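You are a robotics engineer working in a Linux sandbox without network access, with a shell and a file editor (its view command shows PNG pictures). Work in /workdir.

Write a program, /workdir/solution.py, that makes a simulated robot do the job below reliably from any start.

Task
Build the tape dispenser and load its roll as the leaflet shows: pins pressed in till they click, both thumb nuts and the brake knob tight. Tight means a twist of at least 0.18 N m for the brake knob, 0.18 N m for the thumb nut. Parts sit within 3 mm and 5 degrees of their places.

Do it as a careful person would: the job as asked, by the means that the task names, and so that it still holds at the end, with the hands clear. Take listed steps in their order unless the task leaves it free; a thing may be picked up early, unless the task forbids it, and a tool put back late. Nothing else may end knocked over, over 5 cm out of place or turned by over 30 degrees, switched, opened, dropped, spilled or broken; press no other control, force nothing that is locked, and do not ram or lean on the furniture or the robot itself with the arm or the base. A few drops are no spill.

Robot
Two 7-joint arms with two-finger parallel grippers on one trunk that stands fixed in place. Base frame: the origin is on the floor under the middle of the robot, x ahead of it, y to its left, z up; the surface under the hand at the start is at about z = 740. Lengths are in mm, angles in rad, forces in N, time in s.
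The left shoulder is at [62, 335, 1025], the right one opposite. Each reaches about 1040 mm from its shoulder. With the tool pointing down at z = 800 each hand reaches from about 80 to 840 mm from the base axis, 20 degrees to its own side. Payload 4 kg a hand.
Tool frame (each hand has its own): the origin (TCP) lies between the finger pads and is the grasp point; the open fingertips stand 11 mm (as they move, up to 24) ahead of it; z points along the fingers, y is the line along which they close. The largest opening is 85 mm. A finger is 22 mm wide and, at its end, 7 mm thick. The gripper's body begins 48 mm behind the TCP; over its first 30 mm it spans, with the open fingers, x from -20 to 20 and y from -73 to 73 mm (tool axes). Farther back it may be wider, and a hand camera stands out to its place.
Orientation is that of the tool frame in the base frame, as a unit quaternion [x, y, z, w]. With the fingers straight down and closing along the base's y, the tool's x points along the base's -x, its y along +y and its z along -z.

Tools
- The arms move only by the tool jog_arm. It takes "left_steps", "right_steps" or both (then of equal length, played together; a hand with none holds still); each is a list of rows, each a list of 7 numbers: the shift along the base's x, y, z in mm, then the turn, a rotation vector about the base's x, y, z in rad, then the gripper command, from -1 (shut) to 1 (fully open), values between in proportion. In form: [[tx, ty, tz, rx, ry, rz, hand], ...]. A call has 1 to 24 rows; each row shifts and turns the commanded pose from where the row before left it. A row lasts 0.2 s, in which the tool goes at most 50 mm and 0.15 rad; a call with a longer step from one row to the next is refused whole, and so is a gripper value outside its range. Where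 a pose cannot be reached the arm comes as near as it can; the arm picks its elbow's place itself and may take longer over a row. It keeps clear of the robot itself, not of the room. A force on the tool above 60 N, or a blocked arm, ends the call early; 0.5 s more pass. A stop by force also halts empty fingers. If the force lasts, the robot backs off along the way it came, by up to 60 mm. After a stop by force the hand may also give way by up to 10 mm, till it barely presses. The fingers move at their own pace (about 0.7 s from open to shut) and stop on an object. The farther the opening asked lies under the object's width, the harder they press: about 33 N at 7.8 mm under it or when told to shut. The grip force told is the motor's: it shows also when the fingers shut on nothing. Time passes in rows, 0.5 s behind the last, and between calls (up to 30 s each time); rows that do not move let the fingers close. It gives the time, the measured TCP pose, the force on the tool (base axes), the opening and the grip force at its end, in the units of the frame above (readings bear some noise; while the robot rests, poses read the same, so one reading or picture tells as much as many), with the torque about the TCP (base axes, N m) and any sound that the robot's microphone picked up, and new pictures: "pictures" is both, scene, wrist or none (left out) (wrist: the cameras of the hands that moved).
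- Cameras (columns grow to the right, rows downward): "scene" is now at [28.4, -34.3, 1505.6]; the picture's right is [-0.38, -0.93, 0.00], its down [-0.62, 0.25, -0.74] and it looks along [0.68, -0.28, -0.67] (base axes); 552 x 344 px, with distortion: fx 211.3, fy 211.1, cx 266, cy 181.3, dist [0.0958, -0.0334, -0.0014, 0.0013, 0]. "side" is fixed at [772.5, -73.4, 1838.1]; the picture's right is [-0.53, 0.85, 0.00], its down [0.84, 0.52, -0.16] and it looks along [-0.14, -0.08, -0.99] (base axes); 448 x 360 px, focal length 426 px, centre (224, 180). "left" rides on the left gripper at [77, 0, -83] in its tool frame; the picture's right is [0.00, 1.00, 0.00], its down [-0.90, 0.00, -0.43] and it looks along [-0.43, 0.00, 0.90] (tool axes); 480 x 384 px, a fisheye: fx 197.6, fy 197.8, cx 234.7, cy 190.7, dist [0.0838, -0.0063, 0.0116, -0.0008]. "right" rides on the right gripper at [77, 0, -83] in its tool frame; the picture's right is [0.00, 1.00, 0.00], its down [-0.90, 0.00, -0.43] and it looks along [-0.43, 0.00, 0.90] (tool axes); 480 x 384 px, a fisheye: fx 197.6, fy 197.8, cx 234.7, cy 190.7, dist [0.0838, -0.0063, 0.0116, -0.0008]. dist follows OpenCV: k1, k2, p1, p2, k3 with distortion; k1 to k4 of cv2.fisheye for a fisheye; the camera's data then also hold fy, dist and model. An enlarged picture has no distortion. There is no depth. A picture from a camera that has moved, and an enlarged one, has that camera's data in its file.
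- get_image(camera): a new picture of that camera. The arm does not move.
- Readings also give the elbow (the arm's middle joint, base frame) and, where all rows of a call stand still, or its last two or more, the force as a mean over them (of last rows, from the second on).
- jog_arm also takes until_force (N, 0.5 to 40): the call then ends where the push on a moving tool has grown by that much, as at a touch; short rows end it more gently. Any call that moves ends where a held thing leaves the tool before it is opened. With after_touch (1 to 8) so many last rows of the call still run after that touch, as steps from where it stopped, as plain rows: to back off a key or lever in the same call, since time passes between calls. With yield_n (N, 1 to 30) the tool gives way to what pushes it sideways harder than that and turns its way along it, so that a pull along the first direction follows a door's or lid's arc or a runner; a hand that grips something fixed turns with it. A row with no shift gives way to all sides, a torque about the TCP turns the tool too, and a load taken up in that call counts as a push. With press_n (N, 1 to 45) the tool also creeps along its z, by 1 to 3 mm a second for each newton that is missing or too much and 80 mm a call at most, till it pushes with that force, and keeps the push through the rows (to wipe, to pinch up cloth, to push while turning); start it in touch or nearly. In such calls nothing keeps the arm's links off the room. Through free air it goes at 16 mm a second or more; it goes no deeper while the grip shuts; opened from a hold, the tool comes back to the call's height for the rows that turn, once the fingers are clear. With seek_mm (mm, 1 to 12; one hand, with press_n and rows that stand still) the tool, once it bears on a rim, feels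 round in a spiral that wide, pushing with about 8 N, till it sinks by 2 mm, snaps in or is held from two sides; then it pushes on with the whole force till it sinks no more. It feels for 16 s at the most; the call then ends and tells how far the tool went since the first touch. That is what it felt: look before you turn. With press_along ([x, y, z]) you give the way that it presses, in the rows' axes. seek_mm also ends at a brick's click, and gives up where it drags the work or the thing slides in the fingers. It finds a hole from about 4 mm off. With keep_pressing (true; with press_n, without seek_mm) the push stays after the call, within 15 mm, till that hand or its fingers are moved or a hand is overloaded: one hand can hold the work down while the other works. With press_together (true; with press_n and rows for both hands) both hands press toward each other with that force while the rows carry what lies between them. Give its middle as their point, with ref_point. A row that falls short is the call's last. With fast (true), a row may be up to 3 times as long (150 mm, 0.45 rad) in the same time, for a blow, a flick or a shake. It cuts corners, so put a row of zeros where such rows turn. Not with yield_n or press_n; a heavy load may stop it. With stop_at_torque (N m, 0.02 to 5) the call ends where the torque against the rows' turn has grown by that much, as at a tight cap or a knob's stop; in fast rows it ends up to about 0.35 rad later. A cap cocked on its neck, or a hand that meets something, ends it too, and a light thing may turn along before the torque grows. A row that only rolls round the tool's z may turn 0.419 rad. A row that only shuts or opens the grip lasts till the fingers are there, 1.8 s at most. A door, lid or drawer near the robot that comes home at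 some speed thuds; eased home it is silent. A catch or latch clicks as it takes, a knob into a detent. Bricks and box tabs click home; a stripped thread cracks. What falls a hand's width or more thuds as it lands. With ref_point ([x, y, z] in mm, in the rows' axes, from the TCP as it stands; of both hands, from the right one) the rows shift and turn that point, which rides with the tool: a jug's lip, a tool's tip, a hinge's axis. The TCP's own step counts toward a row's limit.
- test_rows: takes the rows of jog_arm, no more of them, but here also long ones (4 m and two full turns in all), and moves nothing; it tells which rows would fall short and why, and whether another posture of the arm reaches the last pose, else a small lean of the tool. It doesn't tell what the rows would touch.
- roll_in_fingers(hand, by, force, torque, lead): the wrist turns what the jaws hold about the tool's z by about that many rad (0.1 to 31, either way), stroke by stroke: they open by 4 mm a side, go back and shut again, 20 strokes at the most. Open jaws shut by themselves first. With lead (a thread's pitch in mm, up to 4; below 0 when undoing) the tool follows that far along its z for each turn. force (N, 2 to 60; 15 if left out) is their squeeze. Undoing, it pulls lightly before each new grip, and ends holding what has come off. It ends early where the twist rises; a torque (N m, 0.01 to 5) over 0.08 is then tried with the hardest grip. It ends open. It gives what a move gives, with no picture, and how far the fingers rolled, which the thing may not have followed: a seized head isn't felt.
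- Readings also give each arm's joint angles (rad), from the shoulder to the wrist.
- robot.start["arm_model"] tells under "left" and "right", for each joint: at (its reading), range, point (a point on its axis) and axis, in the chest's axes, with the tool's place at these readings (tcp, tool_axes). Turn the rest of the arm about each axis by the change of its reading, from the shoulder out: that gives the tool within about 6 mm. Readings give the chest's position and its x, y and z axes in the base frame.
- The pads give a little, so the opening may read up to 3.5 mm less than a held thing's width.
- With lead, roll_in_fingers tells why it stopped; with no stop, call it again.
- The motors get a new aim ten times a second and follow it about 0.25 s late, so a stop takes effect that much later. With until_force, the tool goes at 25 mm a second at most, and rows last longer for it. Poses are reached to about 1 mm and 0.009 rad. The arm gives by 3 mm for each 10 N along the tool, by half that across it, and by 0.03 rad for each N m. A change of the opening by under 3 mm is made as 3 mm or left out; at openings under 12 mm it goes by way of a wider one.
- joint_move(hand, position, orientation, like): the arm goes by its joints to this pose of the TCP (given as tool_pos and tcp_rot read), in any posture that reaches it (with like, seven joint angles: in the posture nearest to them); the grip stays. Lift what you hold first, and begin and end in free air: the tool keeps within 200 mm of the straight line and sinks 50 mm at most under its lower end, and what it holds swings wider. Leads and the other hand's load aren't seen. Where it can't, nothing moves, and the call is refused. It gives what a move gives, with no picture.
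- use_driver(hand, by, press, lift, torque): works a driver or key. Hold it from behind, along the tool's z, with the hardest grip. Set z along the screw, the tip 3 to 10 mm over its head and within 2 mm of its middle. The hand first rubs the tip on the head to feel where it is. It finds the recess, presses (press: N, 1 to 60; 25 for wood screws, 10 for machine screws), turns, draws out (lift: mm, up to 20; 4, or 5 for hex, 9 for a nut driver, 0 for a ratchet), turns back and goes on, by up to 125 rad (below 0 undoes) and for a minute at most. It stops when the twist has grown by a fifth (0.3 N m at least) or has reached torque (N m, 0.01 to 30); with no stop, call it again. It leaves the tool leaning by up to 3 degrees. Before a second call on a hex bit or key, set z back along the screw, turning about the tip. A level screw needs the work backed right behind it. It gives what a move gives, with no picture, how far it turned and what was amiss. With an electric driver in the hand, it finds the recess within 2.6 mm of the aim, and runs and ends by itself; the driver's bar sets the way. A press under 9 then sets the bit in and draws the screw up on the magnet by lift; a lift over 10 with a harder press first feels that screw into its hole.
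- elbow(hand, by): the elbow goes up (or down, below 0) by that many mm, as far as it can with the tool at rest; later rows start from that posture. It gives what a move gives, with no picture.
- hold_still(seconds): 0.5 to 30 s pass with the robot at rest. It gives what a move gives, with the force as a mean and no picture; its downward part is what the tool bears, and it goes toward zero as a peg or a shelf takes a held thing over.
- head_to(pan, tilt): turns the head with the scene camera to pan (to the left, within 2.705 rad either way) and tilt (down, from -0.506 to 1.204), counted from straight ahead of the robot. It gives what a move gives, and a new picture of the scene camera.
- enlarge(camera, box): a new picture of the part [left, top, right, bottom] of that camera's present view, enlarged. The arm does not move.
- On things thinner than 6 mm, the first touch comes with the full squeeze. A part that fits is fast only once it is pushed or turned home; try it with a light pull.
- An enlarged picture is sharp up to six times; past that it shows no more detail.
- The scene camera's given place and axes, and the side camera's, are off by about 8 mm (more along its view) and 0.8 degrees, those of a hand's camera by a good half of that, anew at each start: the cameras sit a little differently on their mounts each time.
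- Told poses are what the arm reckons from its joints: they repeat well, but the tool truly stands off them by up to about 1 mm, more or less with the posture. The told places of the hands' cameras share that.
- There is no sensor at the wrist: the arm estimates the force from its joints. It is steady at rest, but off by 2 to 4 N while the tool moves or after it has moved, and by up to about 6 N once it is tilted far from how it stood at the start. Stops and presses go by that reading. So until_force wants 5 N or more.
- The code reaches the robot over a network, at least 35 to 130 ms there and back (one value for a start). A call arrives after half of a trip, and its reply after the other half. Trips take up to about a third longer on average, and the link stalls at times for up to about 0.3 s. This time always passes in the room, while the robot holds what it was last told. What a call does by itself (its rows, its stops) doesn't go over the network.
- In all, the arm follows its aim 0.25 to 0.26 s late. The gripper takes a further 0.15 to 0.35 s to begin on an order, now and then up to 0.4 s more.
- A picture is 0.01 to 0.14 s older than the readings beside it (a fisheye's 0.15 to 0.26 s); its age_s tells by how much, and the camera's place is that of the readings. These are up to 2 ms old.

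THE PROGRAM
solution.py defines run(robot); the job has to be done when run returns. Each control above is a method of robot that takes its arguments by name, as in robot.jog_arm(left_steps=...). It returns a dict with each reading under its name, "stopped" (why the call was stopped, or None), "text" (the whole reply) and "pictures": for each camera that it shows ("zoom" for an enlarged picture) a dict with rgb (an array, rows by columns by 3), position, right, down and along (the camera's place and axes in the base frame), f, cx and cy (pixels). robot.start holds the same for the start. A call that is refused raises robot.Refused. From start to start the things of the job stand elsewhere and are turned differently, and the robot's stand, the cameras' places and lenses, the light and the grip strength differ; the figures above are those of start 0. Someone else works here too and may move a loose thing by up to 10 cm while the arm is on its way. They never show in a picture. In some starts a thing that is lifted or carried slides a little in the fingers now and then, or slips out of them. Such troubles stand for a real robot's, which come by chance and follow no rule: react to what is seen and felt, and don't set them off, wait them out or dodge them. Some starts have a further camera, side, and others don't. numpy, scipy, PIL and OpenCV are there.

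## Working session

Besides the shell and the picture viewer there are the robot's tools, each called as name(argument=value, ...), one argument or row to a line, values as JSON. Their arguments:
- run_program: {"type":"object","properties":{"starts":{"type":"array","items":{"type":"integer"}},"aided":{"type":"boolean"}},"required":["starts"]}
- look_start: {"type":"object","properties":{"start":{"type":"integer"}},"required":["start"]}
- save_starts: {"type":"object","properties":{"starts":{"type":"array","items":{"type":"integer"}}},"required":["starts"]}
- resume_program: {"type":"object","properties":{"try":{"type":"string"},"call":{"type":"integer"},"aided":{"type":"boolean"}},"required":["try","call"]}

Start 0 reads:
time: 0.0
left_tool_pos: [541.5, 39.8, 1064.7]
left_tcp_rot: [0.0, 1.0, 0.0, 0.0]
left_force: [0.0, 0.0, 0.0]
left_moment: [0.0, 0.0, 0.0]
left_finger_gap: 85.2
left_finger_force: 0.1
left_joint angles: [0.415, 0.651, -0.291, 0.899, 0.176, 1.611, 2.499]
left_elbow: [294.0, 232.9, 1361.0]
right_tool_pos: [476.4, -408.4, 1036.2]
right_tcp_rot: [0.0, 1.0, 0.0, 0.001]
right_force: [0.0, 0.0, 0.0]
right_moment: [0.0, 0.0, 0.0]
right_finger_gap: 85.2
right_finger_force: 0.0
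right_joint angles: [0.677, 0.578, 1.438, 1.578, -0.576, 1.491, -2.356]
right_elbow: [249.9, -191.0, 1373.9]
chest position: [-0.0, 0.1, 1024.8]
chest axes: [[1.0, 0.0004, 0.0], [-0.0004, 1.0, 0.0], [0.0, 0.0, 1.0]]
head pan, tilt: [-0.386, 0.74]
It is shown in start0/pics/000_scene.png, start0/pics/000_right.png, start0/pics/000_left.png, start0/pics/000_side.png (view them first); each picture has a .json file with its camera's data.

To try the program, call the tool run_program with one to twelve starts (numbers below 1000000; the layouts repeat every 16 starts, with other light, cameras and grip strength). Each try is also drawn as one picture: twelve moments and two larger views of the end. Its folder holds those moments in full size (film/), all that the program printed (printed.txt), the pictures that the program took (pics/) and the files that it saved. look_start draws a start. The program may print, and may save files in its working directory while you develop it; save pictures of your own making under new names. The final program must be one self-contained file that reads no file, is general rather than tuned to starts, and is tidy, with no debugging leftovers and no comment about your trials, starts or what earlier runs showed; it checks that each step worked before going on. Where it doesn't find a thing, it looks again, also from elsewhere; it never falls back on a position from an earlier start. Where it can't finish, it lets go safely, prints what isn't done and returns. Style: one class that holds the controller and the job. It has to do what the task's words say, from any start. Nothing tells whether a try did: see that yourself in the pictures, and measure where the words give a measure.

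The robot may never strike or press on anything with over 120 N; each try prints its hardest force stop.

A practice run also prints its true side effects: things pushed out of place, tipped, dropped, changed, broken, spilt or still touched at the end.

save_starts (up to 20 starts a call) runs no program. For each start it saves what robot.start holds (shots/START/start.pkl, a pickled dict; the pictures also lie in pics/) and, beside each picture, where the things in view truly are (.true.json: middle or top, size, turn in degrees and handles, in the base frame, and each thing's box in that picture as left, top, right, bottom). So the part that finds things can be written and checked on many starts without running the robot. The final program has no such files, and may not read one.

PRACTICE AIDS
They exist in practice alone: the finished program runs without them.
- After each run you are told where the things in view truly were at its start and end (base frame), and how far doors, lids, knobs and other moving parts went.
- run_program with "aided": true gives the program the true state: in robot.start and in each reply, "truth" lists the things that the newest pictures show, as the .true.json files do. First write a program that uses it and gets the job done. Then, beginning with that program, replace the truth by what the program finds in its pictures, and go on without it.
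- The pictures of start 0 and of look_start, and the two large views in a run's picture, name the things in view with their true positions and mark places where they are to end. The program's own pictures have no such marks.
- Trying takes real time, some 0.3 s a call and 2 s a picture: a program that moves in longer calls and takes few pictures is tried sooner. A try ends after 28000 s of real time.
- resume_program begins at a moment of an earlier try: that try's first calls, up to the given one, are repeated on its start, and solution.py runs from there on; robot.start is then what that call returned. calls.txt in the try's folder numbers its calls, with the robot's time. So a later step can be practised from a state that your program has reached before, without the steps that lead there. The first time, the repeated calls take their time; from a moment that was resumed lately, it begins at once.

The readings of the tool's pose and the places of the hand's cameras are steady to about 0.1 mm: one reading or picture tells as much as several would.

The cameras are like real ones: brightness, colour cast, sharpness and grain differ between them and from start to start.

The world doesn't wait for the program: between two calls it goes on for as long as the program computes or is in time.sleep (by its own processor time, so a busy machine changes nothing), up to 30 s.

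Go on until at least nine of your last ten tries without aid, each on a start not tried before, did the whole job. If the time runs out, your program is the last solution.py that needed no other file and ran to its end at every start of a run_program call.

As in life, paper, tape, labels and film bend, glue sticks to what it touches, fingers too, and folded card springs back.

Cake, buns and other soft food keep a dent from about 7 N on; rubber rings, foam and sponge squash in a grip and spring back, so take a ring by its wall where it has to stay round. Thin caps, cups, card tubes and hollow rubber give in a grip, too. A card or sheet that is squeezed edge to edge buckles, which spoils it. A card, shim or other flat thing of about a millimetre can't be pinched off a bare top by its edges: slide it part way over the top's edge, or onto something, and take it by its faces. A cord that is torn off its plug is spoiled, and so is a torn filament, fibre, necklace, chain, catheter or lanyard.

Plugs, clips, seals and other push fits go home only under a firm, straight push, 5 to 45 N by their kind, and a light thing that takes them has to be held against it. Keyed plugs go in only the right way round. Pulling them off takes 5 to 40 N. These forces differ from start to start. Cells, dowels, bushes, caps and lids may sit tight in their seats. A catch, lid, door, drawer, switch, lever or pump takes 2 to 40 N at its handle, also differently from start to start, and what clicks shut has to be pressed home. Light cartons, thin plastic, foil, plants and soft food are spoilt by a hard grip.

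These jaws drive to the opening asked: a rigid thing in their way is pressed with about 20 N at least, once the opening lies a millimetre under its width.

```bash
cd /workdir; ls -laR . | head -60; nproc; free -g; python3 -c "import cv2, numpy, scipy; print(cv2.__version__, numpy.__version__, scipy.__version__)"
```

```text
.:
total 16
drwxr-xr-x  4 agent agent 4096 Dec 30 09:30 .
drwxr-xr-x 22 root  root  4096 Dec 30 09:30 ..
drwxr-xr-x  2 agent agent 4096 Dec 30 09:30 pics
drwxr-xr-x  3 agent agent 4096 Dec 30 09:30 start0

./pics:
total 8
drwxr-xr-x 2 agent agent 4096 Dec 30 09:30 .
drwxr-xr-x 4 agent agent 4096 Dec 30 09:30 ..

./start0:
total 12
drwxr-xr-x 3 agent agent 4096 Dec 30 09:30 .
drwxr-xr-x 4 agent agent 4096 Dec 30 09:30 ..
drwxr-xr-x 2 agent agent 4096 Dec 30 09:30 pics

./start0/pics:
total 1024
drwxr-xr-x 2 agent agent   4096 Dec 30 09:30 .
drwxr-xr-x 3 agent agent   4096 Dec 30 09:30 ..
-rw-r--r-- 1 agent agent    271 Jan  1  1970 000_left.json
-rw-r--r-- 1 agent agent 248468 Jan  1  1970 000_left.png
-rw-r--r-- 1 agent agent    273 Jan  1  1970 000_right.json
-rw-r--r-- 1 agent agent 261604 Jan  1  1970 000_right.png
-rw-r--r-- 1 agent agent    274 Jan  1  1970 000_scene.json
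-rw-r--r-- 1 agent agent 257467 Jan  1  1970 000_scene.png
-rw-r--r-- 1 agent agent    194 Jan  1  1970 000_side.json
-rw-r--r-- 1 agent agent 251776 Jan  1  1970 000_side.png
2
               total        used        free      shared  buff/cache   available
Mem:               3           0           3           0           0           3
Swap:              0           0           0
4.12.0 2.3.5 1.16.1
```

View /workdir/start0/pics/000_scene.png

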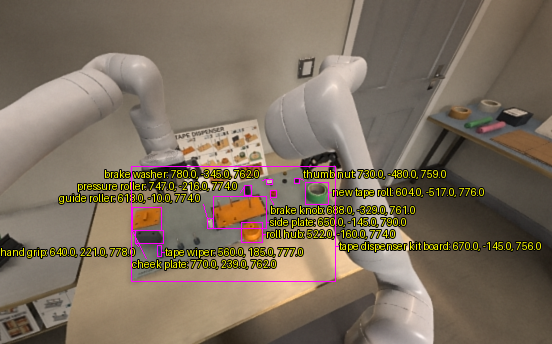

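View /workdir/start0/pics/000_right.png

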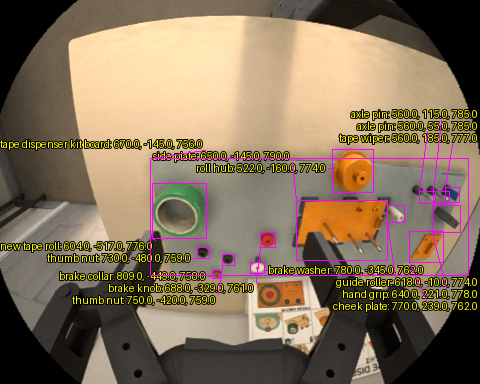

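View /workdir/start0/pics/000_left.png

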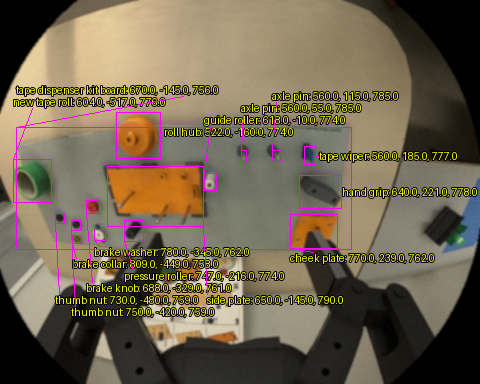

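View /workdir/start0/pics/000_side.png

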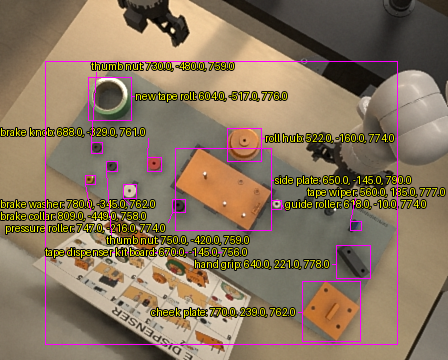

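save_starts(
  starts=[0,1,2,3,4,5,6,7,8,9,10,11,12,13,14,15],
)

```text
shots/0: start.pkl, pics/000_scene.true.json, pics/000_right.true.json, pics/000_left.true.json, pics/000_side.true.json
shots/1: start.pkl, pics/000_scene.true.json, pics/000_right.true.json, pics/000_left.true.json, pics/000_side.true.json
shots/2: start.pkl, pics/000_scene.true.json, pics/000_right.true.json, pics/000_left.true.json, pics/000_side.true.json
shots/3: start.pkl, pics/000_scene.true.json, pics/000_right.true.json, pics/000_left.true.json, pics/000_side.true.json
shots/4: start.pkl, pics/000_scene.true.json, pics/000_right.true.json, pics/000_left.true.json, pics/000_side.true.json
shots/5: start.pkl, pics/000_scene.true.json, pics/000_right.true.json, pics/000_left.true.json, pics/000_side.true.json
shots/6: start.pkl, pics/000_scene.true.json, pics/000_right.true.json, pics/000_left.true.json, pics/000_side.true.json
shots/7: start.pkl, pics/000_scene.true.json, pics/000_right.true.json, pics/000_left.true.json, pics/000_side.true.json
shots/8: start.pkl, pics/000_scene.true.json, pics/000_right.true.json, pics/000_left.true.json, pics/000_side.true.json
shots/9: start.pkl, pics/000_scene.true.json, pics/000_right.true.json, pics/000_left.true.json, pics/000_side.true.json
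shots/10: start.pkl, pics/000_scene.true.json, pics/000_right.true.json, pics/000_left.true.json, pics/000_side.true.json
shots/11: start.pkl, pics/000_scene.true.json, pics/000_right.true.json, pics/000_left.true.json, pics/000_side.true.json
shots/12: start.pkl, pics/000_scene.true.json, pics/000_right.true.json, pics/000_left.true.json, pics/000_side.true.json
shots/13: start.pkl, pics/000_scene.true.json, pics/000_right.true.json, pics/000_left.true.json, pics/000_side.true.json
shots/14: start.pkl, pics/000_scene.true.json, pics/000_right.true.json, pics/000_left.true.json, pics/000_side.true.json
shots/15: start.pkl, pics/000_scene.true.json, pics/000_right.true.json, pics/000_left.true.json, pics/000_side.true.json
```

```bash
cd /workdir; cat start0/pics/*.json; ls -R shots | head -30; cat shots/0/pics/*scene.true.json
```

```text
{"position": [463.9, 40.3, 1148.4], "right": [-0.0002, 1.0, -0.0002], "down": [0.9024, 0.0003, 0.4309], "along": [0.4309, -0.0001, -0.9024], "f": 197.6, "cx": 234.7, "cy": 190.7, "fy": 197.8, "dist": [0.0838, -0.0063, 0.0116, -0.0008], "model": "fisheye", "age_s": 0.183}{"position": [399.8, -407.9, 1118.9], "right": [-0.0009, 1.0, -0.0009], "down": [0.9014, 0.0012, 0.4331], "along": [0.4331, -0.0004, -0.9014], "f": 197.6, "cx": 234.7, "cy": 190.7, "fy": 197.8, "dist": [0.0838, -0.0063, 0.0116, -0.0008], "model": "fisheye", "age_s": 0.189}{"position": [28.4, -34.3, 1505.6], "right": [-0.3758, -0.9267, 0.0], "down": [-0.6248, 0.2534, -0.7385], "along": [0.6844, -0.2775, -0.6742], "f": 211.3, "cx": 266.0, "cy": 181.3, "fy": 211.1, "dist": [0.0958, -0.0334, -0.0014, 0.0013, 0], "model": "radial", "age_s": 0.04}{"position": [772.5, -73.4, 1838.1], "right": [-0.5258, 0.8506, 0.0], "down": [0.8396, 0.519, -0.1607], "along": [-0.1367, -0.0845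, -0.987], "f": 425.5, "cx": 224.0, "cy": 180.0, "age_s": 0.055}shots:
0
1
10
11
12
13
14
15
2
3
4
5
6
7
8
9

shots/0:
pics
start.pkl

shots/0/pics:
000_left.json
000_left.png
000_left.true.json
000_right.json
000_right.png
000_right.true.json
000_scene.json
{"time_s": 0.0, "things": [{"name": "brake washer", "centre": [780.0, -345.0, 762.0], "size": [34.0, 34.0, 4.0], "yaw": -90.0, "tilt": 0, "foot_top_z": [760.0, 764.0], "box": [266, 179, 272, 184]}, {"name": "roll hub", "centre": [522.0, -160.0, 774.0], "size": [88.0, 88.0, 44.0], "yaw": 92.0, "tilt": 0, "foot_top_z": [752.0, 796.0], "box": [241, 222, 262, 242]}, {"name": "new tape roll", "centre": [604.0, -517.0, 776.0], "size": [100.0, 100.0, 48.0], "yaw": 60.0, "tilt": 0, "foot_top_z": [752.0, 800.0], "box": [305, 182, 328, 204]}, {"name": "brake collar", "centre": [809.0, -449.0, 758.0], "size": [22.0, 22.0, 12.0], "yaw": -43.0, "tilt": 0, "foot_top_z": [752.0, 764.0]}, {"name": "pressure roller", "centre": [747.0, -216.0, 774.0], "size": [28.0, 28.0, 44.0], "yaw": -94.0, "tilt": 0, "foot_top_z": [752.0, 796.0], "box": [244, 185, 251, 195]}, {"name": "guide roller", "centre": [618.0, -10.0, 774.0], "size": [20.0, 20.0, 44.0], "yaw": -161.0, "tilt": 0, "foot_top_z": [752.0, 796.0], "box": [207, 218, 213, 228]}, {"name": "tape wiper", "centre": [560.0, 185.0, 777.0], "size": [4.0, 24.0, 50.0], "yaw": -90.0, "tilt": 0, "foot_top_z": [752.0, 802.0], "box": [157, 245, 161, 256]}, {"name": "hand grip", "centre": [640.0, 221.0, 778.0], "size": [80.0, 24.0, 52.0], "yaw": -113.0, "tilt": 0, "foot_top_z": [752.0, 804.0], "box": [135, 230, 163, 243]}, {"name": "cheek plate", "centre": [770.0, 239.0, 762.0], "size": [100.0, 104.0, 21.0], "yaw": 174.0, "tilt": 0, "foot_top_z": [752.0, 773.0], "box": [132, 207, 161, 230]}, {"name":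 "brake knob", "centre": [688.0, -329.0, 761.0], "size": [33.0, 33.0, 18.0], "yaw": -105.0, "tilt": 0, "foot_top_z": [752.0, 770.0], "box": [270, 190, 276, 197]}, {"name": "axle pin", "centre": [560.0, 55.0, 785.0], "size": [8.0, 8.0, 66.0], "yaw": -90.0, "tilt": 0, "foot_top_z": [752.0, 818.0]}, {"name": "thumb nut", "centre": [730.0, -480.0, 759.0], "size": [25.0, 25.0, 15.0], "yaw": -165.0, "tilt": 0, "foot_top_z": [752.0, 767.0], "box": [294, 178, 299, 183]}, {"name": "axle pin", "centre": [560.0, 115.0, 785.0], "size": [8.0, 8.0, 66.0], "yaw": -90.0, "tilt": 0, "foot_top_z": [752.0, 818.0]}, {"name": "thumb nut", "centre": [750.0, -420.0, 759.0], "size": [25.0, 25.0, 15.0], "yaw": -112.0, "tilt": 0, "foot_top_z": [752.0, 767.0]}, {"name": "side plate", "centre": [650.0, -145.0, 790.0], "size": [220.0, 116.0, 76.0], "yaw": -90.0, "tilt": 0, "foot_top_z": [752.0, 828.0], "box": [213, 196, 266, 228]}, {"name": "tape dispenser kit board", "centre": [670.0, -145.0, 756.0], "size": [860.0, 330.0, 32.0], "yaw": -90.0, "tilt": 0, "foot_top_z": [740.0, 772.0], "box": [131, 166, 335, 281]}]}
```

```bash
cd /workdir; cat > tt.py <<'E'
import json,glob,pickle
for s in range(16):
    d={}
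    for f in sorted(glob.glob(f'shots/{s}/pics/*.true.json')):
        for t in json.load(open(f))['things']:
            d[(t['name'],tuple(t['centre']))]=t
    st=pickle.load(open(f'shots/{s}/start.pkl','rb'))
    print('---',s,st['left_tool_pos'],st['right_tool_pos'],list(st['pictures']))
    if s<4:
      for k in sorted(d): print('  ',k,d[k]['size'],d[k]['yaw'],d[k]['foot_top_z'], {a:b for a,b in d[k].items() if a not in ('name','centre','size','yaw','foot_top_z','box','tilt')})
    else:
      for k in sorted(d):
        if 'board' in k[0] or 'side' in k[0]: print('  ',k,d[k]['size'],d[k]['yaw'])
st=pickle.load(open(f'shots/0/start.pkl','rb'))
for k,v in st.items():
    if k!='pictures': print(k,':',v)
print({k:v for k,v in st['pictures']['left'].items() if k!='rgb'})
E
python3 tt.py
```

```text
--- 0 [541.5, 39.8, 1064.7] [476.4, -408.4, 1036.2] ['scene', 'right', 'left', 'side']
   ('axle pin', (560.0, 55.0, 785.0)) [8.0, 8.0, 66.0] -90.0 [752.0, 818.0] {}
   ('axle pin', (560.0, 115.0, 785.0)) [8.0, 8.0, 66.0] -90.0 [752.0, 818.0] {}
   ('brake collar', (809.0, -449.0, 758.0)) [22.0, 22.0, 12.0] -43.0 [752.0, 764.0] {}
   ('brake knob', (688.0, -329.0, 761.0)) [33.0, 33.0, 18.0] -105.0 [752.0, 770.0] {}
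   ('brake washer', (780.0, -345.0, 762.0)) [34.0, 34.0, 4.0] -90.0 [760.0, 764.0] {}
   ('cheek plate', (770.0, 239.0, 762.0)) [100.0, 104.0, 21.0] 174.0 [752.0, 773.0] {}
   ('guide roller', (618.0, -10.0, 774.0)) [20.0, 20.0, 44.0] -161.0 [752.0, 796.0] {}
   ('hand grip', (640.0, 221.0, 778.0)) [80.0, 24.0, 52.0] -113.0 [752.0, 804.0] {}
   ('new tape roll', (604.0, -517.0, 776.0)) [100.0, 100.0, 48.0] 60.0 [752.0, 800.0] {}
   ('pressure roller', (747.0, -216.0, 774.0)) [28.0, 28.0, 44.0] -94.0 [752.0, 796.0] {}
   ('roll hub', (522.0, -160.0, 774.0)) [88.0, 88.0, 44.0] 92.0 [752.0, 796.0] {}
   ('side plate', (650.0, -145.0, 790.0)) [220.0, 116.0, 76.0] -90.0 [752.0, 828.0] {}
   ('tape dispenser kit board', (670.0, -145.0, 756.0)) [860.0, 330.0, 32.0] -90.0 [740.0, 772.0] {}
   ('tape wiper', (560.0, 185.0, 777.0)) [4.0, 24.0, 50.0] -90.0 [752.0, 802.0] {}
   ('thumb nut', (730.0, -480.0, 759.0)) [25.0, 25.0, 15.0] -165.0 [752.0, 767.0] {}
   ('thumb nut', (750.0, -420.0, 759.0)) [25.0, 25.0, 15.0] -112.0 [752.0, 767.0] {}
--- 1 [445.8, 110.2, 1035.2] [458.7, -292.4, 1069.4] ['scene', 'right', 'left', 'side']
   ('axle pin', (510.0, 155.0, 785.0)) [8.0, 8.0, 66.0] -90.0 [752.0, 818.0] {}
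   ('axle pin', (510.0, 215.0, 785.0)) [8.0, 8.0, 66.0] -90.0 [752.0, 818.0] {}
   ('brake collar', (658.0, -302.0, 758.0)) [22.0, 22.0, 12.0] 71.0 [752.0, 764.0] {}
   ('brake knob', (669.0, -198.0, 761.0)) [33.0, 33.0, 18.0] 174.0 [752.0, 770.0] {}
   ('brake washer', (730.0, -245.0, 762.0)) [34.0, 34.0, 4.0] -90.0 [760.0, 764.0] {}
   ('cheek plate', (513.0, 385.0, 762.0)) [100.0, 104.0, 21.0] 88.0 [751.0, 774.0] {}
   ('guide roller', (728.0, 216.0, 774.0)) [20.0, 20.0, 44.0] -42.0 [752.0, 796.0] {}
   ('hand grip', (404.0, 91.0, 752.0)) [80.0, 24.0, 52.0] -80.0 [740.0, 764.0] {}
   ('new tape roll', (524.0, -364.0, 776.0)) [100.0, 100.0, 48.0] 103.0 [752.0, 800.0] {}
   ('pressure roller', (687.0, 65.0, 774.0)) [28.0, 28.0, 44.0] -90.0 [752.0, 796.0] {}
   ('roll hub', (437.0, -50.0, 771.0)) [88.0, 88.0, 44.0] -168.0 [738.0, 803.0] {}
   ('side plate', (600.0, -45.0, 790.0)) [220.0, 116.0, 76.0] -90.0 [752.0, 828.0] {}
   ('tape dispenser kit board', (620.0, -45.0, 756.0)) [860.0, 330.0, 32.0] -90.0 [740.0, 772.0] {}
   ('tape wiper', (510.0, 285.0, 777.0)) [4.0, 24.0, 50.0] -90.0 [752.0, 802.0] {}
   ('thumb nut', (485.0, -257.0, 759.0)) [25.0, 25.0, 15.0] 89.0 [752.0, 767.0] {}
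   ('thumb nut', (568.0, -469.0, 759.0)) [25.0, 25.0, 15.0] -12.0 [752.0, 767.0] {}
--- 2 [487.8, 238.1, 1068.3] [443.6, -119.7, 1042.8] ['scene', 'right', 'left', 'side']
   ('axle pin', (510.0, 255.0, 785.0)) [8.0, 8.0, 66.0] -90.0 [752.0, 818.0] {}
   ('axle pin', (510.0, 315.0, 785.0)) [8.0, 8.0, 66.0] -90.0 [752.0, 818.0] {}
   ('brake collar', (735.0, -358.0, 758.0)) [22.0, 22.0, 12.0] 84.0 [752.0, 764.0] {}
   ('brake knob', (732.0, -18.0, 761.0)) [33.0, 33.0, 18.0] 75.0 [752.0, 770.0] {}
   ('brake washer', (730.0, -145.0, 762.0)) [34.0, 34.0, 4.0] -90.0 [760.0, 764.0] {}
   ('cheek plate', (602.0, 407.0, 762.0)) [100.0, 104.0, 21.0] 75.0 [752.0, 773.0] {}
   ('guide roller', (514.0, 157.0, 774.0)) [20.0, 20.0, 44.0] 62.0 [752.0, 796.0] {}
   ('hand grip', (759.0, 401.0, 778.0)) [80.0, 24.0, 52.0] -19.0 [752.0, 804.0] {}
   ('new tape roll', (558.0, -318.0, 776.0)) [100.0, 100.0, 48.0] -134.0 [752.0, 800.0] {}
   ('pressure roller', (689.0, 86.0, 774.0)) [28.0, 28.0, 44.0] -107.0 [752.0, 796.0] {}
   ('roll hub', (504.0, -137.0, 774.0)) [88.0, 88.0, 44.0] -109.0 [752.0, 796.0] {}
   ('side plate', (600.0, 55.0, 790.0)) [220.0, 116.0, 76.0] -90.0 [752.0, 828.0] {}
   ('tape dispenser kit board', (620.0, 55.0, 756.0)) [860.0, 330.0, 32.0] -90.0 [740.0, 772.0] {}
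   ('tape wiper', (510.0, 385.0, 777.0)) [4.0, 24.0, 50.0] -90.0 [752.0, 802.0] {}
   ('thumb nut', (662.0, -272.0, 759.0)) [25.0, 25.0, 15.0] -34.0 [752.0, 767.0] {}
   ('thumb nut', (770.0, -269.0, 759.0)) [25.0, 25.0, 15.0] -56.0 [752.0, 767.0] {}
--- 3 [453.3, 74.9, 1033.7] [476.8, -259.9, 1054.7] ['scene', 'right', 'left', 'side']
   ('axle pin', (510.0, 105.0, 785.0)) [8.0, 8.0, 66.0] -90.0 [752.0, 818.0] {}
   ('axle pin', (510.0, 165.0, 785.0)) [8.0, 8.0, 66.0] -90.0 [752.0, 818.0] {}
   ('brake collar', (506.0, -370.0, 758.0)) [22.0, 22.0, 12.0] 153.0 [752.0, 764.0] {}
   ('brake knob', (670.0, -264.0, 761.0)) [33.0, 33.0, 18.0] -112.0 [752.0, 770.0] {}
   ('brake washer', (730.0, -295.0, 762.0)) [34.0, 34.0, 4.0] -90.0 [760.0, 764.0] {}
   ('cheek plate', (459.0, -47.0, 762.0)) [100.0, 104.0, 21.0] 55.0 [752.0, 773.0] {}
   ('guide roller', (663.0, 133.0, 774.0)) [20.0, 20.0, 44.0] 61.0 [752.0, 796.0] {}
   ('hand grip', (732.0, 255.0, 778.0)) [80.0, 24.0, 52.0] -134.0 [752.0, 804.0] {}
   ('new tape roll', (481.0, -472.0, 776.0)) [100.0, 100.0, 48.0] -45.0 [752.0, 800.0] {}
   ('pressure roller', (625.0, 90.0, 774.0)) [28.0, 28.0, 44.0] -105.0 [752.0, 796.0] {}
   ('roll hub', (762.0, -522.0, 774.0)) [88.0, 88.0, 44.0] -93.0 [752.0, 796.0] {}
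   ('side plate', (600.0, -95.0, 790.0)) [220.0, 116.0, 76.0] -90.0 [752.0, 828.0] {}
   ('tape dispenser kit board', (620.0, -95.0, 756.0)) [860.0, 330.0, 32.0] -90.0 [740.0, 772.0] {}
   ('tape wiper', (510.0, 235.0, 777.0)) [4.0, 24.0, 50.0] -90.0 [752.0, 802.0] {}
   ('thumb nut', (666.0, -477.0, 759.0)) [25.0, 25.0, 15.0] 156.0 [752.0, 767.0] {}
   ('thumb nut', (687.0, -425.0, 759.0)) [25.0, 25.0, 15.0] 83.0 [752.0, 767.0] {}
--- 4 [529.7, 122.8, 1012.0] [418.1, -191.5, 1081.0] ['scene', 'right', 'left', 'side']
   ('side plate', (650.0, -95.0, 790.0)) [220.0, 116.0, 76.0] -90.0
   ('tape dispenser kit board', (670.0, -95.0, 756.0)) [860.0, 330.0, 32.0] -90.0
--- 5 [442.2, 125.5, 1051.0] [461.8, -286.5, 1060.7] ['scene', 'right', 'left', 'side']
   ('side plate', (600.0, -45.0, 790.0)) [220.0, 116.0, 76.0] -90.0
   ('tape dispenser kit board', (620.0, -45.0, 756.0)) [860.0, 330.0, 32.0] -90.0
--- 6 [456.1, 295.2, 1079.8] [507.4, -194.9, 990.0] ['scene', 'right', 'left', 'side']
   ('side plate', (600.0, 55.0, 790.0)) [220.0, 116.0, 76.0] -90.0
   ('tape dispenser kit board', (620.0, 55.0, 756.0)) [860.0, 330.0, 32.0] -90.0
--- 7 [500.0, 211.2, 1049.5] [471.5, -269.9, 1084.2] ['scene', 'right', 'left', 'side']
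   ('side plate', (600.0, -45.0, 790.0)) [220.0, 116.0, 76.0] -90.0
   ('tape dispenser kit board', (620.0, -45.0, 756.0)) [860.0, 330.0, 32.0] -90.0
--- 8 [540.2, 54.9, 1083.3] [528.4, -443.6, 1051.3] ['scene', 'right', 'left', 'side']
   ('side plate', (600.0, -145.0, 790.0)) [220.0, 116.0, 76.0] -90.0
   ('tape dispenser kit board', (620.0, -145.0, 756.0)) [860.0, 330.0, 32.0] -90.0
--- 9 [524.9, 140.1, 1009.7] [472.6, -269.6, 1070.3] ['scene', 'right', 'left', 'side']
   ('side plate', (600.0, -45.0, 790.0)) [220.0, 116.0, 76.0] -90.0
   ('tape dispenser kit board', (620.0, -45.0, 756.0)) [860.0, 330.0, 32.0] -90.0
--- 10 [530.2, 119.3, 989.6] [460.0, -289.0, 1088.6] ['scene', 'right', 'left', 'side']
   ('side plate', (650.0, -45.0, 790.0)) [220.0, 116.0, 76.0] -90.0
   ('tape dispenser kit board', (670.0, -45.0, 756.0)) [860.0, 330.0, 32.0] -90.0
--- 11 [517.1, 169.2, 994.0] [420.2, -187.2, 1097.4] ['scene', 'right', 'left', 'side']
   ('side plate', (650.0, -45.0, 790.0)) [220.0, 116.0, 76.0] -90.0
   ('tape dispenser kit board', (670.0, -45.0, 756.0)) [860.0, 330.0, 32.0] -90.0
--- 12 [432.1, 157.5, 1071.4] [475.4, -262.9, 1073.2] ['scene', 'right', 'left', 'side']
   ('side plate', (600.0, 5.0, 790.0)) [220.0, 116.0, 76.0] -90.0
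   ('tape dispenser kit board', (620.0, 5.0, 756.0)) [860.0, 330.0, 32.0] -90.0
--- 13 [526.5, 133.6, 1009.4] [488.2, -239.5, 1050.7] ['scene', 'right', 'left', 'side']
   ('side plate', (600.0, -45.0, 790.0)) [220.0, 116.0, 76.0] -90.0
   ('tape dispenser kit board', (620.0, -45.0, 756.0)) [860.0, 330.0, 32.0] -90.0
--- 14 [517.3, 165.5, 1010.6] [472.7, -268.5, 1026.6] ['scene', 'right', 'left', 'side']
   ('side plate', (600.0, -95.0, 790.0)) [220.0, 116.0, 76.0] -90.0
   ('tape dispenser kit board', (620.0, -95.0, 756.0)) [860.0, 330.0, 32.0] -90.0
--- 15 [423.0, 181.1, 1096.2] [526.4, -136.3, 1020.7] ['scene', 'right', 'left', 'side']
   ('side plate', (650.0, 5.0, 790.0)) [220.0, 116.0, 76.0] -90.0
   ('tape dispenser kit board', (670.0, 5.0, 756.0)) [860.0, 330.0, 32.0] -90.0
stopped : None
text : time: 0.0
left_tool_pos: [541.5, 39.8, 1064.7]
left_tcp_rot: [0.0, 1.0, 0.0, 0.0]
left_force: [0.0, 0.0, 0.0]
left_moment: [0.0, 0.0, 0.0]
left_finger_gap: 85.2
left_finger_force: 0.1
left_joint angles: [0.415, 0.651, -0.291, 0.899, 0.176, 1.611, 2.499]
left_elbow: [294.0, 232.9, 1361.0]
right_tool_pos: [476.4, -408.4, 1036.2]
right_tcp_rot: [0.0, 1.0, 0.0, 0.001]
right_force: [0.0, 0.0, 0.0]
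right_moment: [0.0, 0.0, 0.0]
right_finger_gap: 85.2
right_finger_force: 0.0
right_joint angles: [0.677, 0.578, 1.438, 1.578, -0.576, 1.491, -2.356]
right_elbow: [249.9, -191.0, 1373.9]
chest position: [-0.0, 0.1, 1024.8]
chest axes: [[1.0, 0.0004, 0.0], [-0.0004, 1.0, 0.0], [0.0, 0.0, 1.0]]
head pan, tilt: [-0.386, 0.74]
time : 0.0
left_tool_pos : [541.5, 39.8, 1064.7]
left_tcp_rot : [0.0, 1.0, 0.0, 0.0]
left_force : [0.0, 0.0, 0.0]
left_moment : [0.0, 0.0, 0.0]
left_finger_gap : 85.2
left_finger_force : 0.1
left_joint angles : [0.415, 0.651, -0.291, 0.899, 0.176, 1.611, 2.499]
left_elbow : [294.0, 232.9, 1361.0]
right_tool_pos : [476.4, -408.4, 1036.2]
right_tcp_rot : [0.0, 1.0, 0.0, 0.001]
right_force : [0.0, 0.0, 0.0]
right_moment : [0.0, 0.0, 0.0]
right_finger_gap : 85.2
right_finger_force : 0.0
right_joint angles : [0.677, 0.578, 1.438, 1.578, -0.576, 1.491, -2.356]
right_elbow : [249.9, -191.0, 1373.9]
chest position : [-0.0, 0.1, 1024.8]
chest axes : [[1.0, 0.0004, 0.0], [-0.0004, 1.0, 0.0], [0.0, 0.0, 1.0]]
head pan, tilt : [-0.386, 0.74]
arm_model : {'left': {'at': [0.41556, 0.65101, -0.29182, 0.89954, 0.17593, 1.61164, 2.49914], 'range': [[-3.05433, 3.05433], [-2.19911, 2.19911], [-3.05433, 3.05433], [0.03491, 2.53073], [-3.05433, 3.05433], [-2.04204, 2.04204], [-3.05433, 3.05433]], 'point': [[60.0, 330.0, -128.4], [62.2, 334.9, 0.0], [181.4, 289.3, 167.3], [294.2, 232.8, 335.8], [457.1, 102.9, 345.3], [541.7, 39.3, 349.6], [541.6, 39.3, 182.1]], 'axis': [[0.0, 0.0, -1.0], [0.4037, 0.9149, 0.0], [0.5545, -0.2446, 0.7954], [0.596, 0.7838, -0.1744], [0.7996, -0.5991, 0.0402], [0.5996, 0.8003, 0.0004], [-0.0002, 0.0006, -1.0]], 'slides': [False, False, False, False, False, False, False], 'tcp': [541.6, 39.4, 40.1], 'tool_axes': [[-1.0, 0.0005, 0.0002], [0.0005, 1.0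, 0.0006], [-0.0002, 0.0006, -1.0]]}, 'right': {'at': [0.67771, 0.57823, 1.43815, 1.57778, -0.57596, 1.49069, -2.3555], 'range': [[-3.05433, 3.05433], [-2.19911, 2.19911], [-3.05433, 3.05433], [0.03491, 2.53073], [-3.05433, 3.05433], [-2.04204, 2.04204], [-3.05433, 3.05433]], 'point': [[60.0, -330.0, -128.4], [63.4, -334.2, 0.0], [156.9, -267.1, 176.2], [250.1, -191.0, 348.9], [400.6, -334.0, 329.2], [475.4, -408.6, 320.9], [475.9, -408.5, 153.4]], 'axis': [[0.0, 0.0, 1.0], [-0.6269, 0.7791, 0.0], [-0.4258, -0.3426, -0.8374], [0.5638, 0.6235, -0.5417], [-0.7047, 0.7051, 0.0781], [0.7074, 0.7068, 0.0014], [-0.0023, 0.0003, 1.0]], 'slides': [False, False, False, False, False, False, False], 'tcp': [476.2, -408.6, 11.4], 'tool_axes': [[-1.0, -0.0003, -0.0023], [-0.0003, 1.0, -0.0003], [0.0023, -0.0003, -1.0]]}}
{'position': array([ 463.9,   40.3, 1148.4]), 'right': array([-2.e-04,  1.e+00, -2.e-04]), 'down': array([9.024e-01, 3.000e-04, 4.309e-01]), 'along': array([ 4.309e-01, -1.000e-04, -9.024e-01]), 'f': 197.6, 'cx': 234.7, 'cy': 190.7, 'fy': 197.8, 'dist': array([ 0.0838, -0.0063,  0.0116, -0.0008]), 'model': 'fisheye', 'age_s': 0.183}
```

```bash
cd /workdir; cat > solution.py <<'E'
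import numpy as np
from PIL import Image
from scipy.spatial.transform import Rotation as R
def run(robot):
    st={'r':robot.start}
    def go(h,p,rot,g=1,pics='none'):
        r=st['r']
        p0=np.array(r[h+'_tool_pos']);R0=R.from_quat(r[h+'_tcp_rot'])
        d=np.array(p)-p0; w=(rot*R0.inv()).as_rotvec()
        n=int(max(np.linalg.norm(d)/45,np.linalg.norm(w)/.14))+1
        rows=[list(d/n)+list(w/n)+[g]]*n
        for i in range(0,n,24):
            st['r']=robot.jog_arm(**{h+'_steps':rows[i:i+24]},pictures=pics)
        print(st['r']['text'])
        return st['r']
    down=R.from_quat([0,1,0,0])
    go('left',[400,400,1050],down)
    go('right',[400,-550,1050],down)
    r=robot.head_to(pan=-0.12,tilt=0.65); print(r['text'])
    r=robot.enlarge(camera='scene',box=[200,110,340,200]); print(r['text']); print({k:v for k,v in r['pictures']['zoom'].items() if k!='rgb'}, r['pictures']['zoom']['rgb'].shape)
    go('right',[800,-145,980],R.from_rotvec([0,-0.25,0])*down,pics='wrist')
    for b in ([120,60,360,300],[120,100,240,200],[240,100,360,200],[120,180,240,280],[240,180,360,280]):
        r=robot.enlarge(camera='right',box=b); print(r['text']);print({k:v for k,v in r['pictures']['zoom'].items() if k!='rgb'}, r['pictures']['zoom']['rgb'].shape)
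E
```

```text
(no output)
```

run_program(
  starts=[0],
  aided=true,
)

```text
start 0: the program ran to its end; ended at 11 s after 10 calls; force stops 0; side effects: none; picture: runs/002_start0/film.png
truly, at the start (base frame, mm): brake washer middle [780.0, -345.0, 762.0], turned -90.0 degrees; roll hub middle [522.0, -160.0, 774.0], turned 92.0 degrees; new tape roll middle [604.0, -517.0, 776.0], turned 60.0 degrees; brake collar middle [809.0, -449.0, 758.0], turned -43.0 degrees; pressure roller middle [747.0, -216.0, 774.0], turned -94.0 degrees; guide roller middle [618.0, -10.0, 774.0], turned -161.0 degrees; tape wiper middle [560.0, 185.0, 777.0], turned -90.0 degrees; hand grip middle [640.0, 221.0, 778.0], turned -113.0 degrees; cheek plate middle [770.0, 239.0, 762.0], turned 174.0 degrees; brake knob middle [688.0, -329.0, 761.0], turned -105.0 degrees; axle pin middle [560.0, 55.0, 785.0], turned -90.0 degrees; thumb nut middle [730.0, -480.0, 759.0], turned -165.0 degrees; axle pin middle [560.0, 115.0, 785.0], turned -90.0 degrees; thumb nut middle [750.0, -420.0, 759.0], turned -112.0 degrees; side plate middle [650.0, -145.0, 790.0], turned -90.0 degrees; tape dispenser kit board middle [670.0, -145.0, 756.0], turned -90.0 degrees
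truly, at the end (base frame, mm): brake washer middle [780.0, -345.0, 762.0], turned -90.0 degrees; roll hub middle [522.0, -160.0, 774.0], turned 92.0 degrees; new tape roll middle [604.0, -517.0, 776.0], turned 60.0 degrees; brake collar middle [809.0, -449.0, 758.0], turned -43.0 degrees; pressure roller middle [747.0, -216.0, 774.0], turned -94.0 degrees; guide roller middle [618.0, -10.0, 774.0], turned -161.0 degrees; tape wiper middle [560.0, 185.0, 777.0], turned -90.0 degrees; hand grip middle [640.0, 221.0, 778.0], turned -113.0 degrees; cheek plate middle [770.0, 239.0, 762.0], turned 174.0 degrees; brake knob middle [688.0, -329.0, 761.0], turned -105.0 degrees; axle pin middle [560.0, 55.0, 785.0], turned -90.0 degrees; thumb nut middle [730.0, -480.0, 759.0], turned -165.0 degrees; axle pin middle [560.0, 115.0, 785.0], turned -90.0 degrees; thumb nut middle [750.0, -420.0, 759.0], turned -112.0 degrees; leaflet middle [942.0, -154.0, 873.0], turned -90.0 degrees; side plate middle [650.0, -145.0, 790.0], turned -90.0 degrees
, 'cy': 273.8, 'age_s': 0.051} (347, 552, 3)
time: 10.6
left_tool_pos: [399.7, 399.5, 1050.6]
left_tcp_rot: [0.0, 1.0, 0.0, 0.0]
left_force: [-0.8, 1.2, 0.6]
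left_moment: [-0.34, -0.09, 0.04]
left_finger_gap: 85.2
left_finger_force: 0.1
left_joint angles: [-1.145, 0.269, -1.178, 1.709, 0.257, 1.335, 3.061]
left_elbow: [94.9, 431.1, 1432.0]
right_tool_pos: [771.7, -173.9, 984.3]
right_tcp_rot: [0.003, 0.994, -0.004, 0.112]
right_force: [1.1, 0.6, 0.4]
right_moment: [-0.03, 0.27, 0.08]
right_finger_gap: 85.2
right_finger_force: 0.0
right_joint angles: [0.51, 1.187, 1.67, 0.546, -1.457, 1.723, -3.07]
right_elbow: [409.0, -149.0, 1176.1]
right hand out of reach, approached as far as the arm can: row 13 (row 13: joint 7 at its end (1 is at the shoulder); short by 40.0 mm and 0.017 rad)
right joints allow a turn about the tool's z of: [0.0, -6.109]
chest position: [-0.0, 0.1, 1024.8]
chest axes: [[1.0, 0.0, 0.0], [0.0, 1.0, 0.0], [0.0, 0.0, 1.0]]
head pan, tilt: [-0.122, 0.651]
1.59 times; it has an f, cx and cy of its own
{'position': array([ 678.7, -172.3, 1047.5]), 'right': array([ 0.0055,  1.    , -0.0064]), 'down': array([ 7.830e-01, -3.000e-04,  6.221e-01]), 'along': array([ 0.6221, -0.0084, -0.783 ]), 'f': 313.8, 'cx': 226.8, 'cy': 265.9, 'age_s': 0.188} (480, 480, 3)
3.46 times; it has an f, cx and cy of its own
{'position': array([ 678.7, -172.3, 1047.6]), 'right': array([ 0.0055,  1.    , -0.0064]), 'down': array([ 7.830e-01, -3.000e-04,  6.221e-01]), 'along': array([ 0.6221, -0.0084, -0.7829]), 'f': 682.9, 'cx': 460.3, 'cy': 404.2, 'age_s': 0.188} (480, 480, 3)
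3.35 times; it has an f, cx and cy of its own
{'position': array([ 678.7, -172.3, 1047.6]), 'right': array([ 0.0054,  1.    , -0.0064]), 'down': array([ 7.829e-01, -3.000e-04,  6.221e-01]), 'along': array([ 0.6221, -0.0084, -0.7829]), 'f': 662.7, 'cx': -17.9, 'cy': 402.4, 'age_s': 0.201} (480, 480, 3)
3.46 times; it has an f, cx and cy of its own
{'position': array([ 678.7, -172.3, 1047.6]), 'right': array([ 0.0054,  1.    , -0.0064]), 'down': array([ 7.829e-01, -2.000e-04,  6.222e-01]), 'along': array([ 0.6221, -0.0084, -0.7829]), 'f': 684.6, 'cx': 460.6, 'cy': 80.8, 'age_s': 0.191} (480, 480, 3)
3.36 times; it has an f, cx and cy of its own
{'position': array([ 678.7, -172.3, 1047.6]), 'right': array([ 0.0054,  1.    , -0.0064]), 'down': array([ 7.829e-01, -2.000e-04,  6.221e-01]), 'along': array([ 0.6221, -0.0084, -0.7829]), 'f': 663.7, 'cx': -18.0, 'cy': 82.7, 'age_s': 0.181} (480, 480, 3)
```

```bash
cd /workdir; ls -R runs/002_start0; cat runs/002_start0/calls.txt; cat runs/002_start0/pics/*zoom.true.json | head -c 1000
```

```text
runs/002_start0:
calls.txt
film
film.png
pics
printed.txt
solution.py

runs/002_start0/film:
00_0s.png
01_0s.png
02_6s.png
03_6s.png
04_6s.png
05_6s.png
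06_11s.png
07_11s.png
08_11s.png
09_11s.png
10_11s.png
11_11s.png

runs/002_start0/pics:
000_left.json
000_left.png
000_right.json
000_right.png
000_scene.json
000_scene.png
000_side.json
000_side.png
003_scene.json
003_scene.png
004_zoom.json
004_zoom.png
005_right.json
005_right.png
006_zoom.json
006_zoom.png
007_zoom.json
007_zoom.png
008_zoom.json
008_zoom.png
010_zoom.json
010_zoom.png
011_zoom.json
011_zoom.png
1 3.1 s jog_arm
2 4.5 s jog_arm
3 5.7 s head_to
4 5.8 s enlarge
5 10.6 s jog_arm
6 10.6 s enlarge
7 10.7 s enlarge
8 10.8 s enlarge
9 10.9 s enlarge
10 11.0 s enlargecat: 'runs/002_start0/pics/*zoom.true.json': No such file or directory
```

View /workdir/runs/002_start0/film.png

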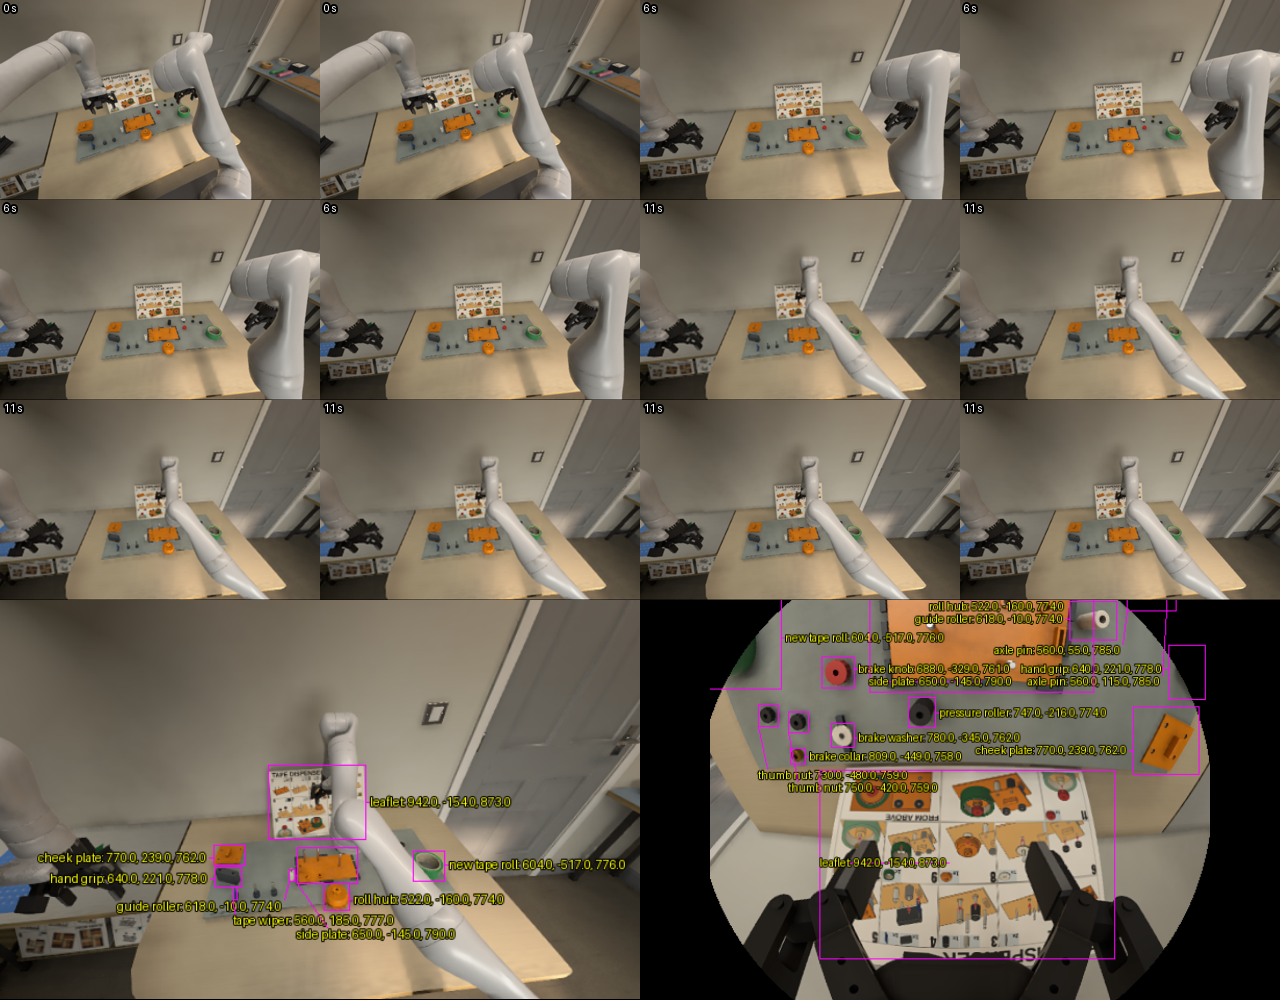

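```bash
cd /workdir; cat > util_run.py <<'E'
import numpy as np
from PIL import Image
from scipy.spatial.transform import Rotation as R
def run(robot):
    st={'r':robot.start}
    def go(h,p,rot,g=1,pics='none'):
        r=st['r']
        p0=np.array(r[h+'_tool_pos']);R0=R.from_quat(r[h+'_tcp_rot'])
        d=np.array(p)-p0; w=(rot*R0.inv()).as_rotvec()
        n=int(max(np.linalg.norm(d)/45,np.linalg.norm(w)/.14))+1
        rows=[list(d/n)+list(w/n)+[g]]*n
        for i in range(0,n,24):
            st['r']=robot.jog_arm(**{h+'_steps':rows[i:i+24]},pictures=pics)
        print(st['r']['text'])
        return st['r']
    down=R.from_quat([0,1,0,0])
E
cp util_run.py solution.py; cat >> solution.py <<'E'
    go('left',[400,400,1050],down)
    r=robot.joint_move(hand='right',position=[790,-154,1000],orientation=list((R.from_rotvec([0,-0.75,0])*down).as_quat())); print(r['text'])
    r=robot.get_image(camera='right')
    for y in (70,140,210):
      for x in (110,195,280):
        r=robot.enlarge(camera='right',box=[x,y,x+90,y+80])
E
```

```text
(no output)
```

run_program(
  starts=[0],
)

```text
start 0: the program ran to its end; ended at 7 s after 12 calls; force stops 0; side effects: none; picture: runs/003_start0/film.png
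truly, at the start (base frame, mm): brake washer middle [780.0, -345.0, 762.0], turned -90.0 degrees; roll hub middle [522.0, -160.0, 774.0], turned 92.0 degrees; new tape roll middle [604.0, -517.0, 776.0], turned 60.0 degrees; brake collar middle [809.0, -449.0, 758.0], turned -43.0 degrees; pressure roller middle [747.0, -216.0, 774.0], turned -94.0 degrees; guide roller middle [618.0, -10.0, 774.0], turned -161.0 degrees; tape wiper middle [560.0, 185.0, 777.0], turned -90.0 degrees; hand grip middle [640.0, 221.0, 778.0], turned -113.0 degrees; cheek plate middle [770.0, 239.0, 762.0], turned 174.0 degrees; brake knob middle [688.0, -329.0, 761.0], turned -105.0 degrees; axle pin middle [560.0, 55.0, 785.0], turned -90.0 degrees; thumb nut middle [730.0, -480.0, 759.0], turned -165.0 degrees; axle pin middle [560.0, 115.0, 785.0], turned -90.0 degrees; thumb nut middle [750.0, -420.0, 759.0], turned -112.0 degrees; side plate middle [650.0, -145.0, 790.0], turned -90.0 degrees; tape dispenser kit board middle [670.0, -145.0, 756.0], turned -90.0 degrees
truly, at the end (base frame, mm): brake washer middle [780.0, -345.0, 762.0], turned -90.0 degrees; roll hub middle [522.0, -160.0, 774.0], turned 92.0 degrees; new tape roll middle [604.0, -517.0, 776.0], turned 60.0 degrees; brake collar middle [809.0, -449.0, 758.0], turned -43.0 degrees; pressure roller middle [747.0, -216.0, 774.0], turned -94.0 degrees; guide roller middle [618.0, -10.0, 774.0], turned -161.0 degrees; tape wiper middle [560.0, 185.0, 777.0], turned -90.0 degrees; hand grip middle [640.0, 221.0, 778.0], turned -113.0 degrees; cheek plate middle [770.0, 239.0, 762.0], turned 174.0 degrees; brake knob middle [688.0, -329.0, 761.0], turned -105.0 degrees; axle pin middle [560.0, 55.0, 785.0], turned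 -90.0 degrees; thumb nut middle [730.0, -480.0, 759.0], turned -165.0 degrees; axle pin middle [560.0, 115.0, 785.0], turned -90.0 degrees; thumb nut middle [750.0, -420.0, 759.0], turned -112.0 degrees; leaflet middle [942.0, -154.0, 873.0], turned -90.0 degrees; side plate middle [650.0, -145.0, 790.0], turned -90.0 degrees
time: 3.1
left_tool_pos: [399.4, 399.3, 1050.6]
left_tcp_rot: [0.0, 1.0, 0.0, 0.0]
left_force: [-0.1, -0.5, -0.6]
left_moment: [-0.11, -0.01, 0.0]
left_finger_gap: 85.2
left_finger_force: 0.0
left_joint angles: [-1.148, 0.269, -1.182, 1.71, 0.255, 1.335, 3.063]
left_elbow: [94.9, 431.1, 1432.0]
right_tool_pos: [476.4, -408.3, 1036.2]
right_tcp_rot: [0.0, 1.0, 0.0, 0.001]
right_force: [-0.5, 0.1, 0.6]
right_moment: [-0.02, -0.15, 0.03]
right_finger_gap: 85.2
right_finger_force: 0.0
right_joint angles: [0.677, 0.579, 1.438, 1.578, -0.576, 1.491, -2.356]
right_elbow: [249.9, -191.0, 1373.9]
left joints allow a turn about the tool's z of: [0.873, -6.283]
chest position: [-0.0, 0.1, 1024.8]
chest axes: [[1.0, 0.0001, 0.0], [-0.0001, 1.0, 0.0], [0.0, 0.0, 1.0]]
head pan, tilt: [-0.386, 0.74]
time: 6.0
left_tool_pos: [399.6, 399.5, 1050.6]
left_tcp_rot: [0.0, 1.0, 0.0, 0.0]
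left_force: [-0.8, 0.4, -0.9]
left_moment: [-0.28, -0.14, -0.03]
left_finger_gap: 85.2
left_finger_force: 0.0
left_joint angles: [-1.145, 0.269, -1.178, 1.709, 0.257, 1.335, 3.061]
left_elbow: [94.9, 431.1, 1432.0]
right_tool_pos: [790.4, -152.9, 999.6]
right_tcp_rot: [0.0, 0.931, 0.0, 0.365]
right_force: [-0.4, 2.7, -0.5]
right_moment: [-0.15, -0.08, -0.05]
right_finger_gap: 85.2
right_finger_force: 0.0
right_joint angles: [0.895, 0.927, 1.225, 1.344, -1.148, 0.735, -2.716]
right_elbow: [280.0, -69.7, 1271.9]
chest position: [-0.0, 0.1, 1024.8]
chest axes: [[1.0, 0.0001, 0.0], [-0.0001, 1.0, 0.0], [0.0, 0.0, 1.0]]
head pan, tilt: [-0.386, 0.74]
```

```bash
cd /workdir; ls runs/003_start0/pics/*png; python3 -c "
from PIL import Image
import glob
f=sorted(glob.glob('runs/003_start0/pics/*zoom.png'))
W=Image.new('RGB',(1440,1440))
for i,a in enumerate(f):
    W.paste(Image.open(a),(480*(i%3),480*(i//3)))
W.rotate(180).save('pics/leaf.png')
"
```

```text
runs/003_start0/pics/000_left.png
runs/003_start0/pics/000_right.png
runs/003_start0/pics/000_scene.png
runs/003_start0/pics/000_side.png
runs/003_start0/pics/004_right.png
runs/003_start0/pics/005_zoom.png
runs/003_start0/pics/006_zoom.png
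runs/003_start0/pics/007_zoom.png
runs/003_start0/pics/008_zoom.png
runs/003_start0/pics/009_zoom.png
runs/003_start0/pics/010_zoom.png
runs/003_start0/pics/011_zoom.png
runs/003_start0/pics/012_zoom.png
runs/003_start0/pics/013_zoom.png
```

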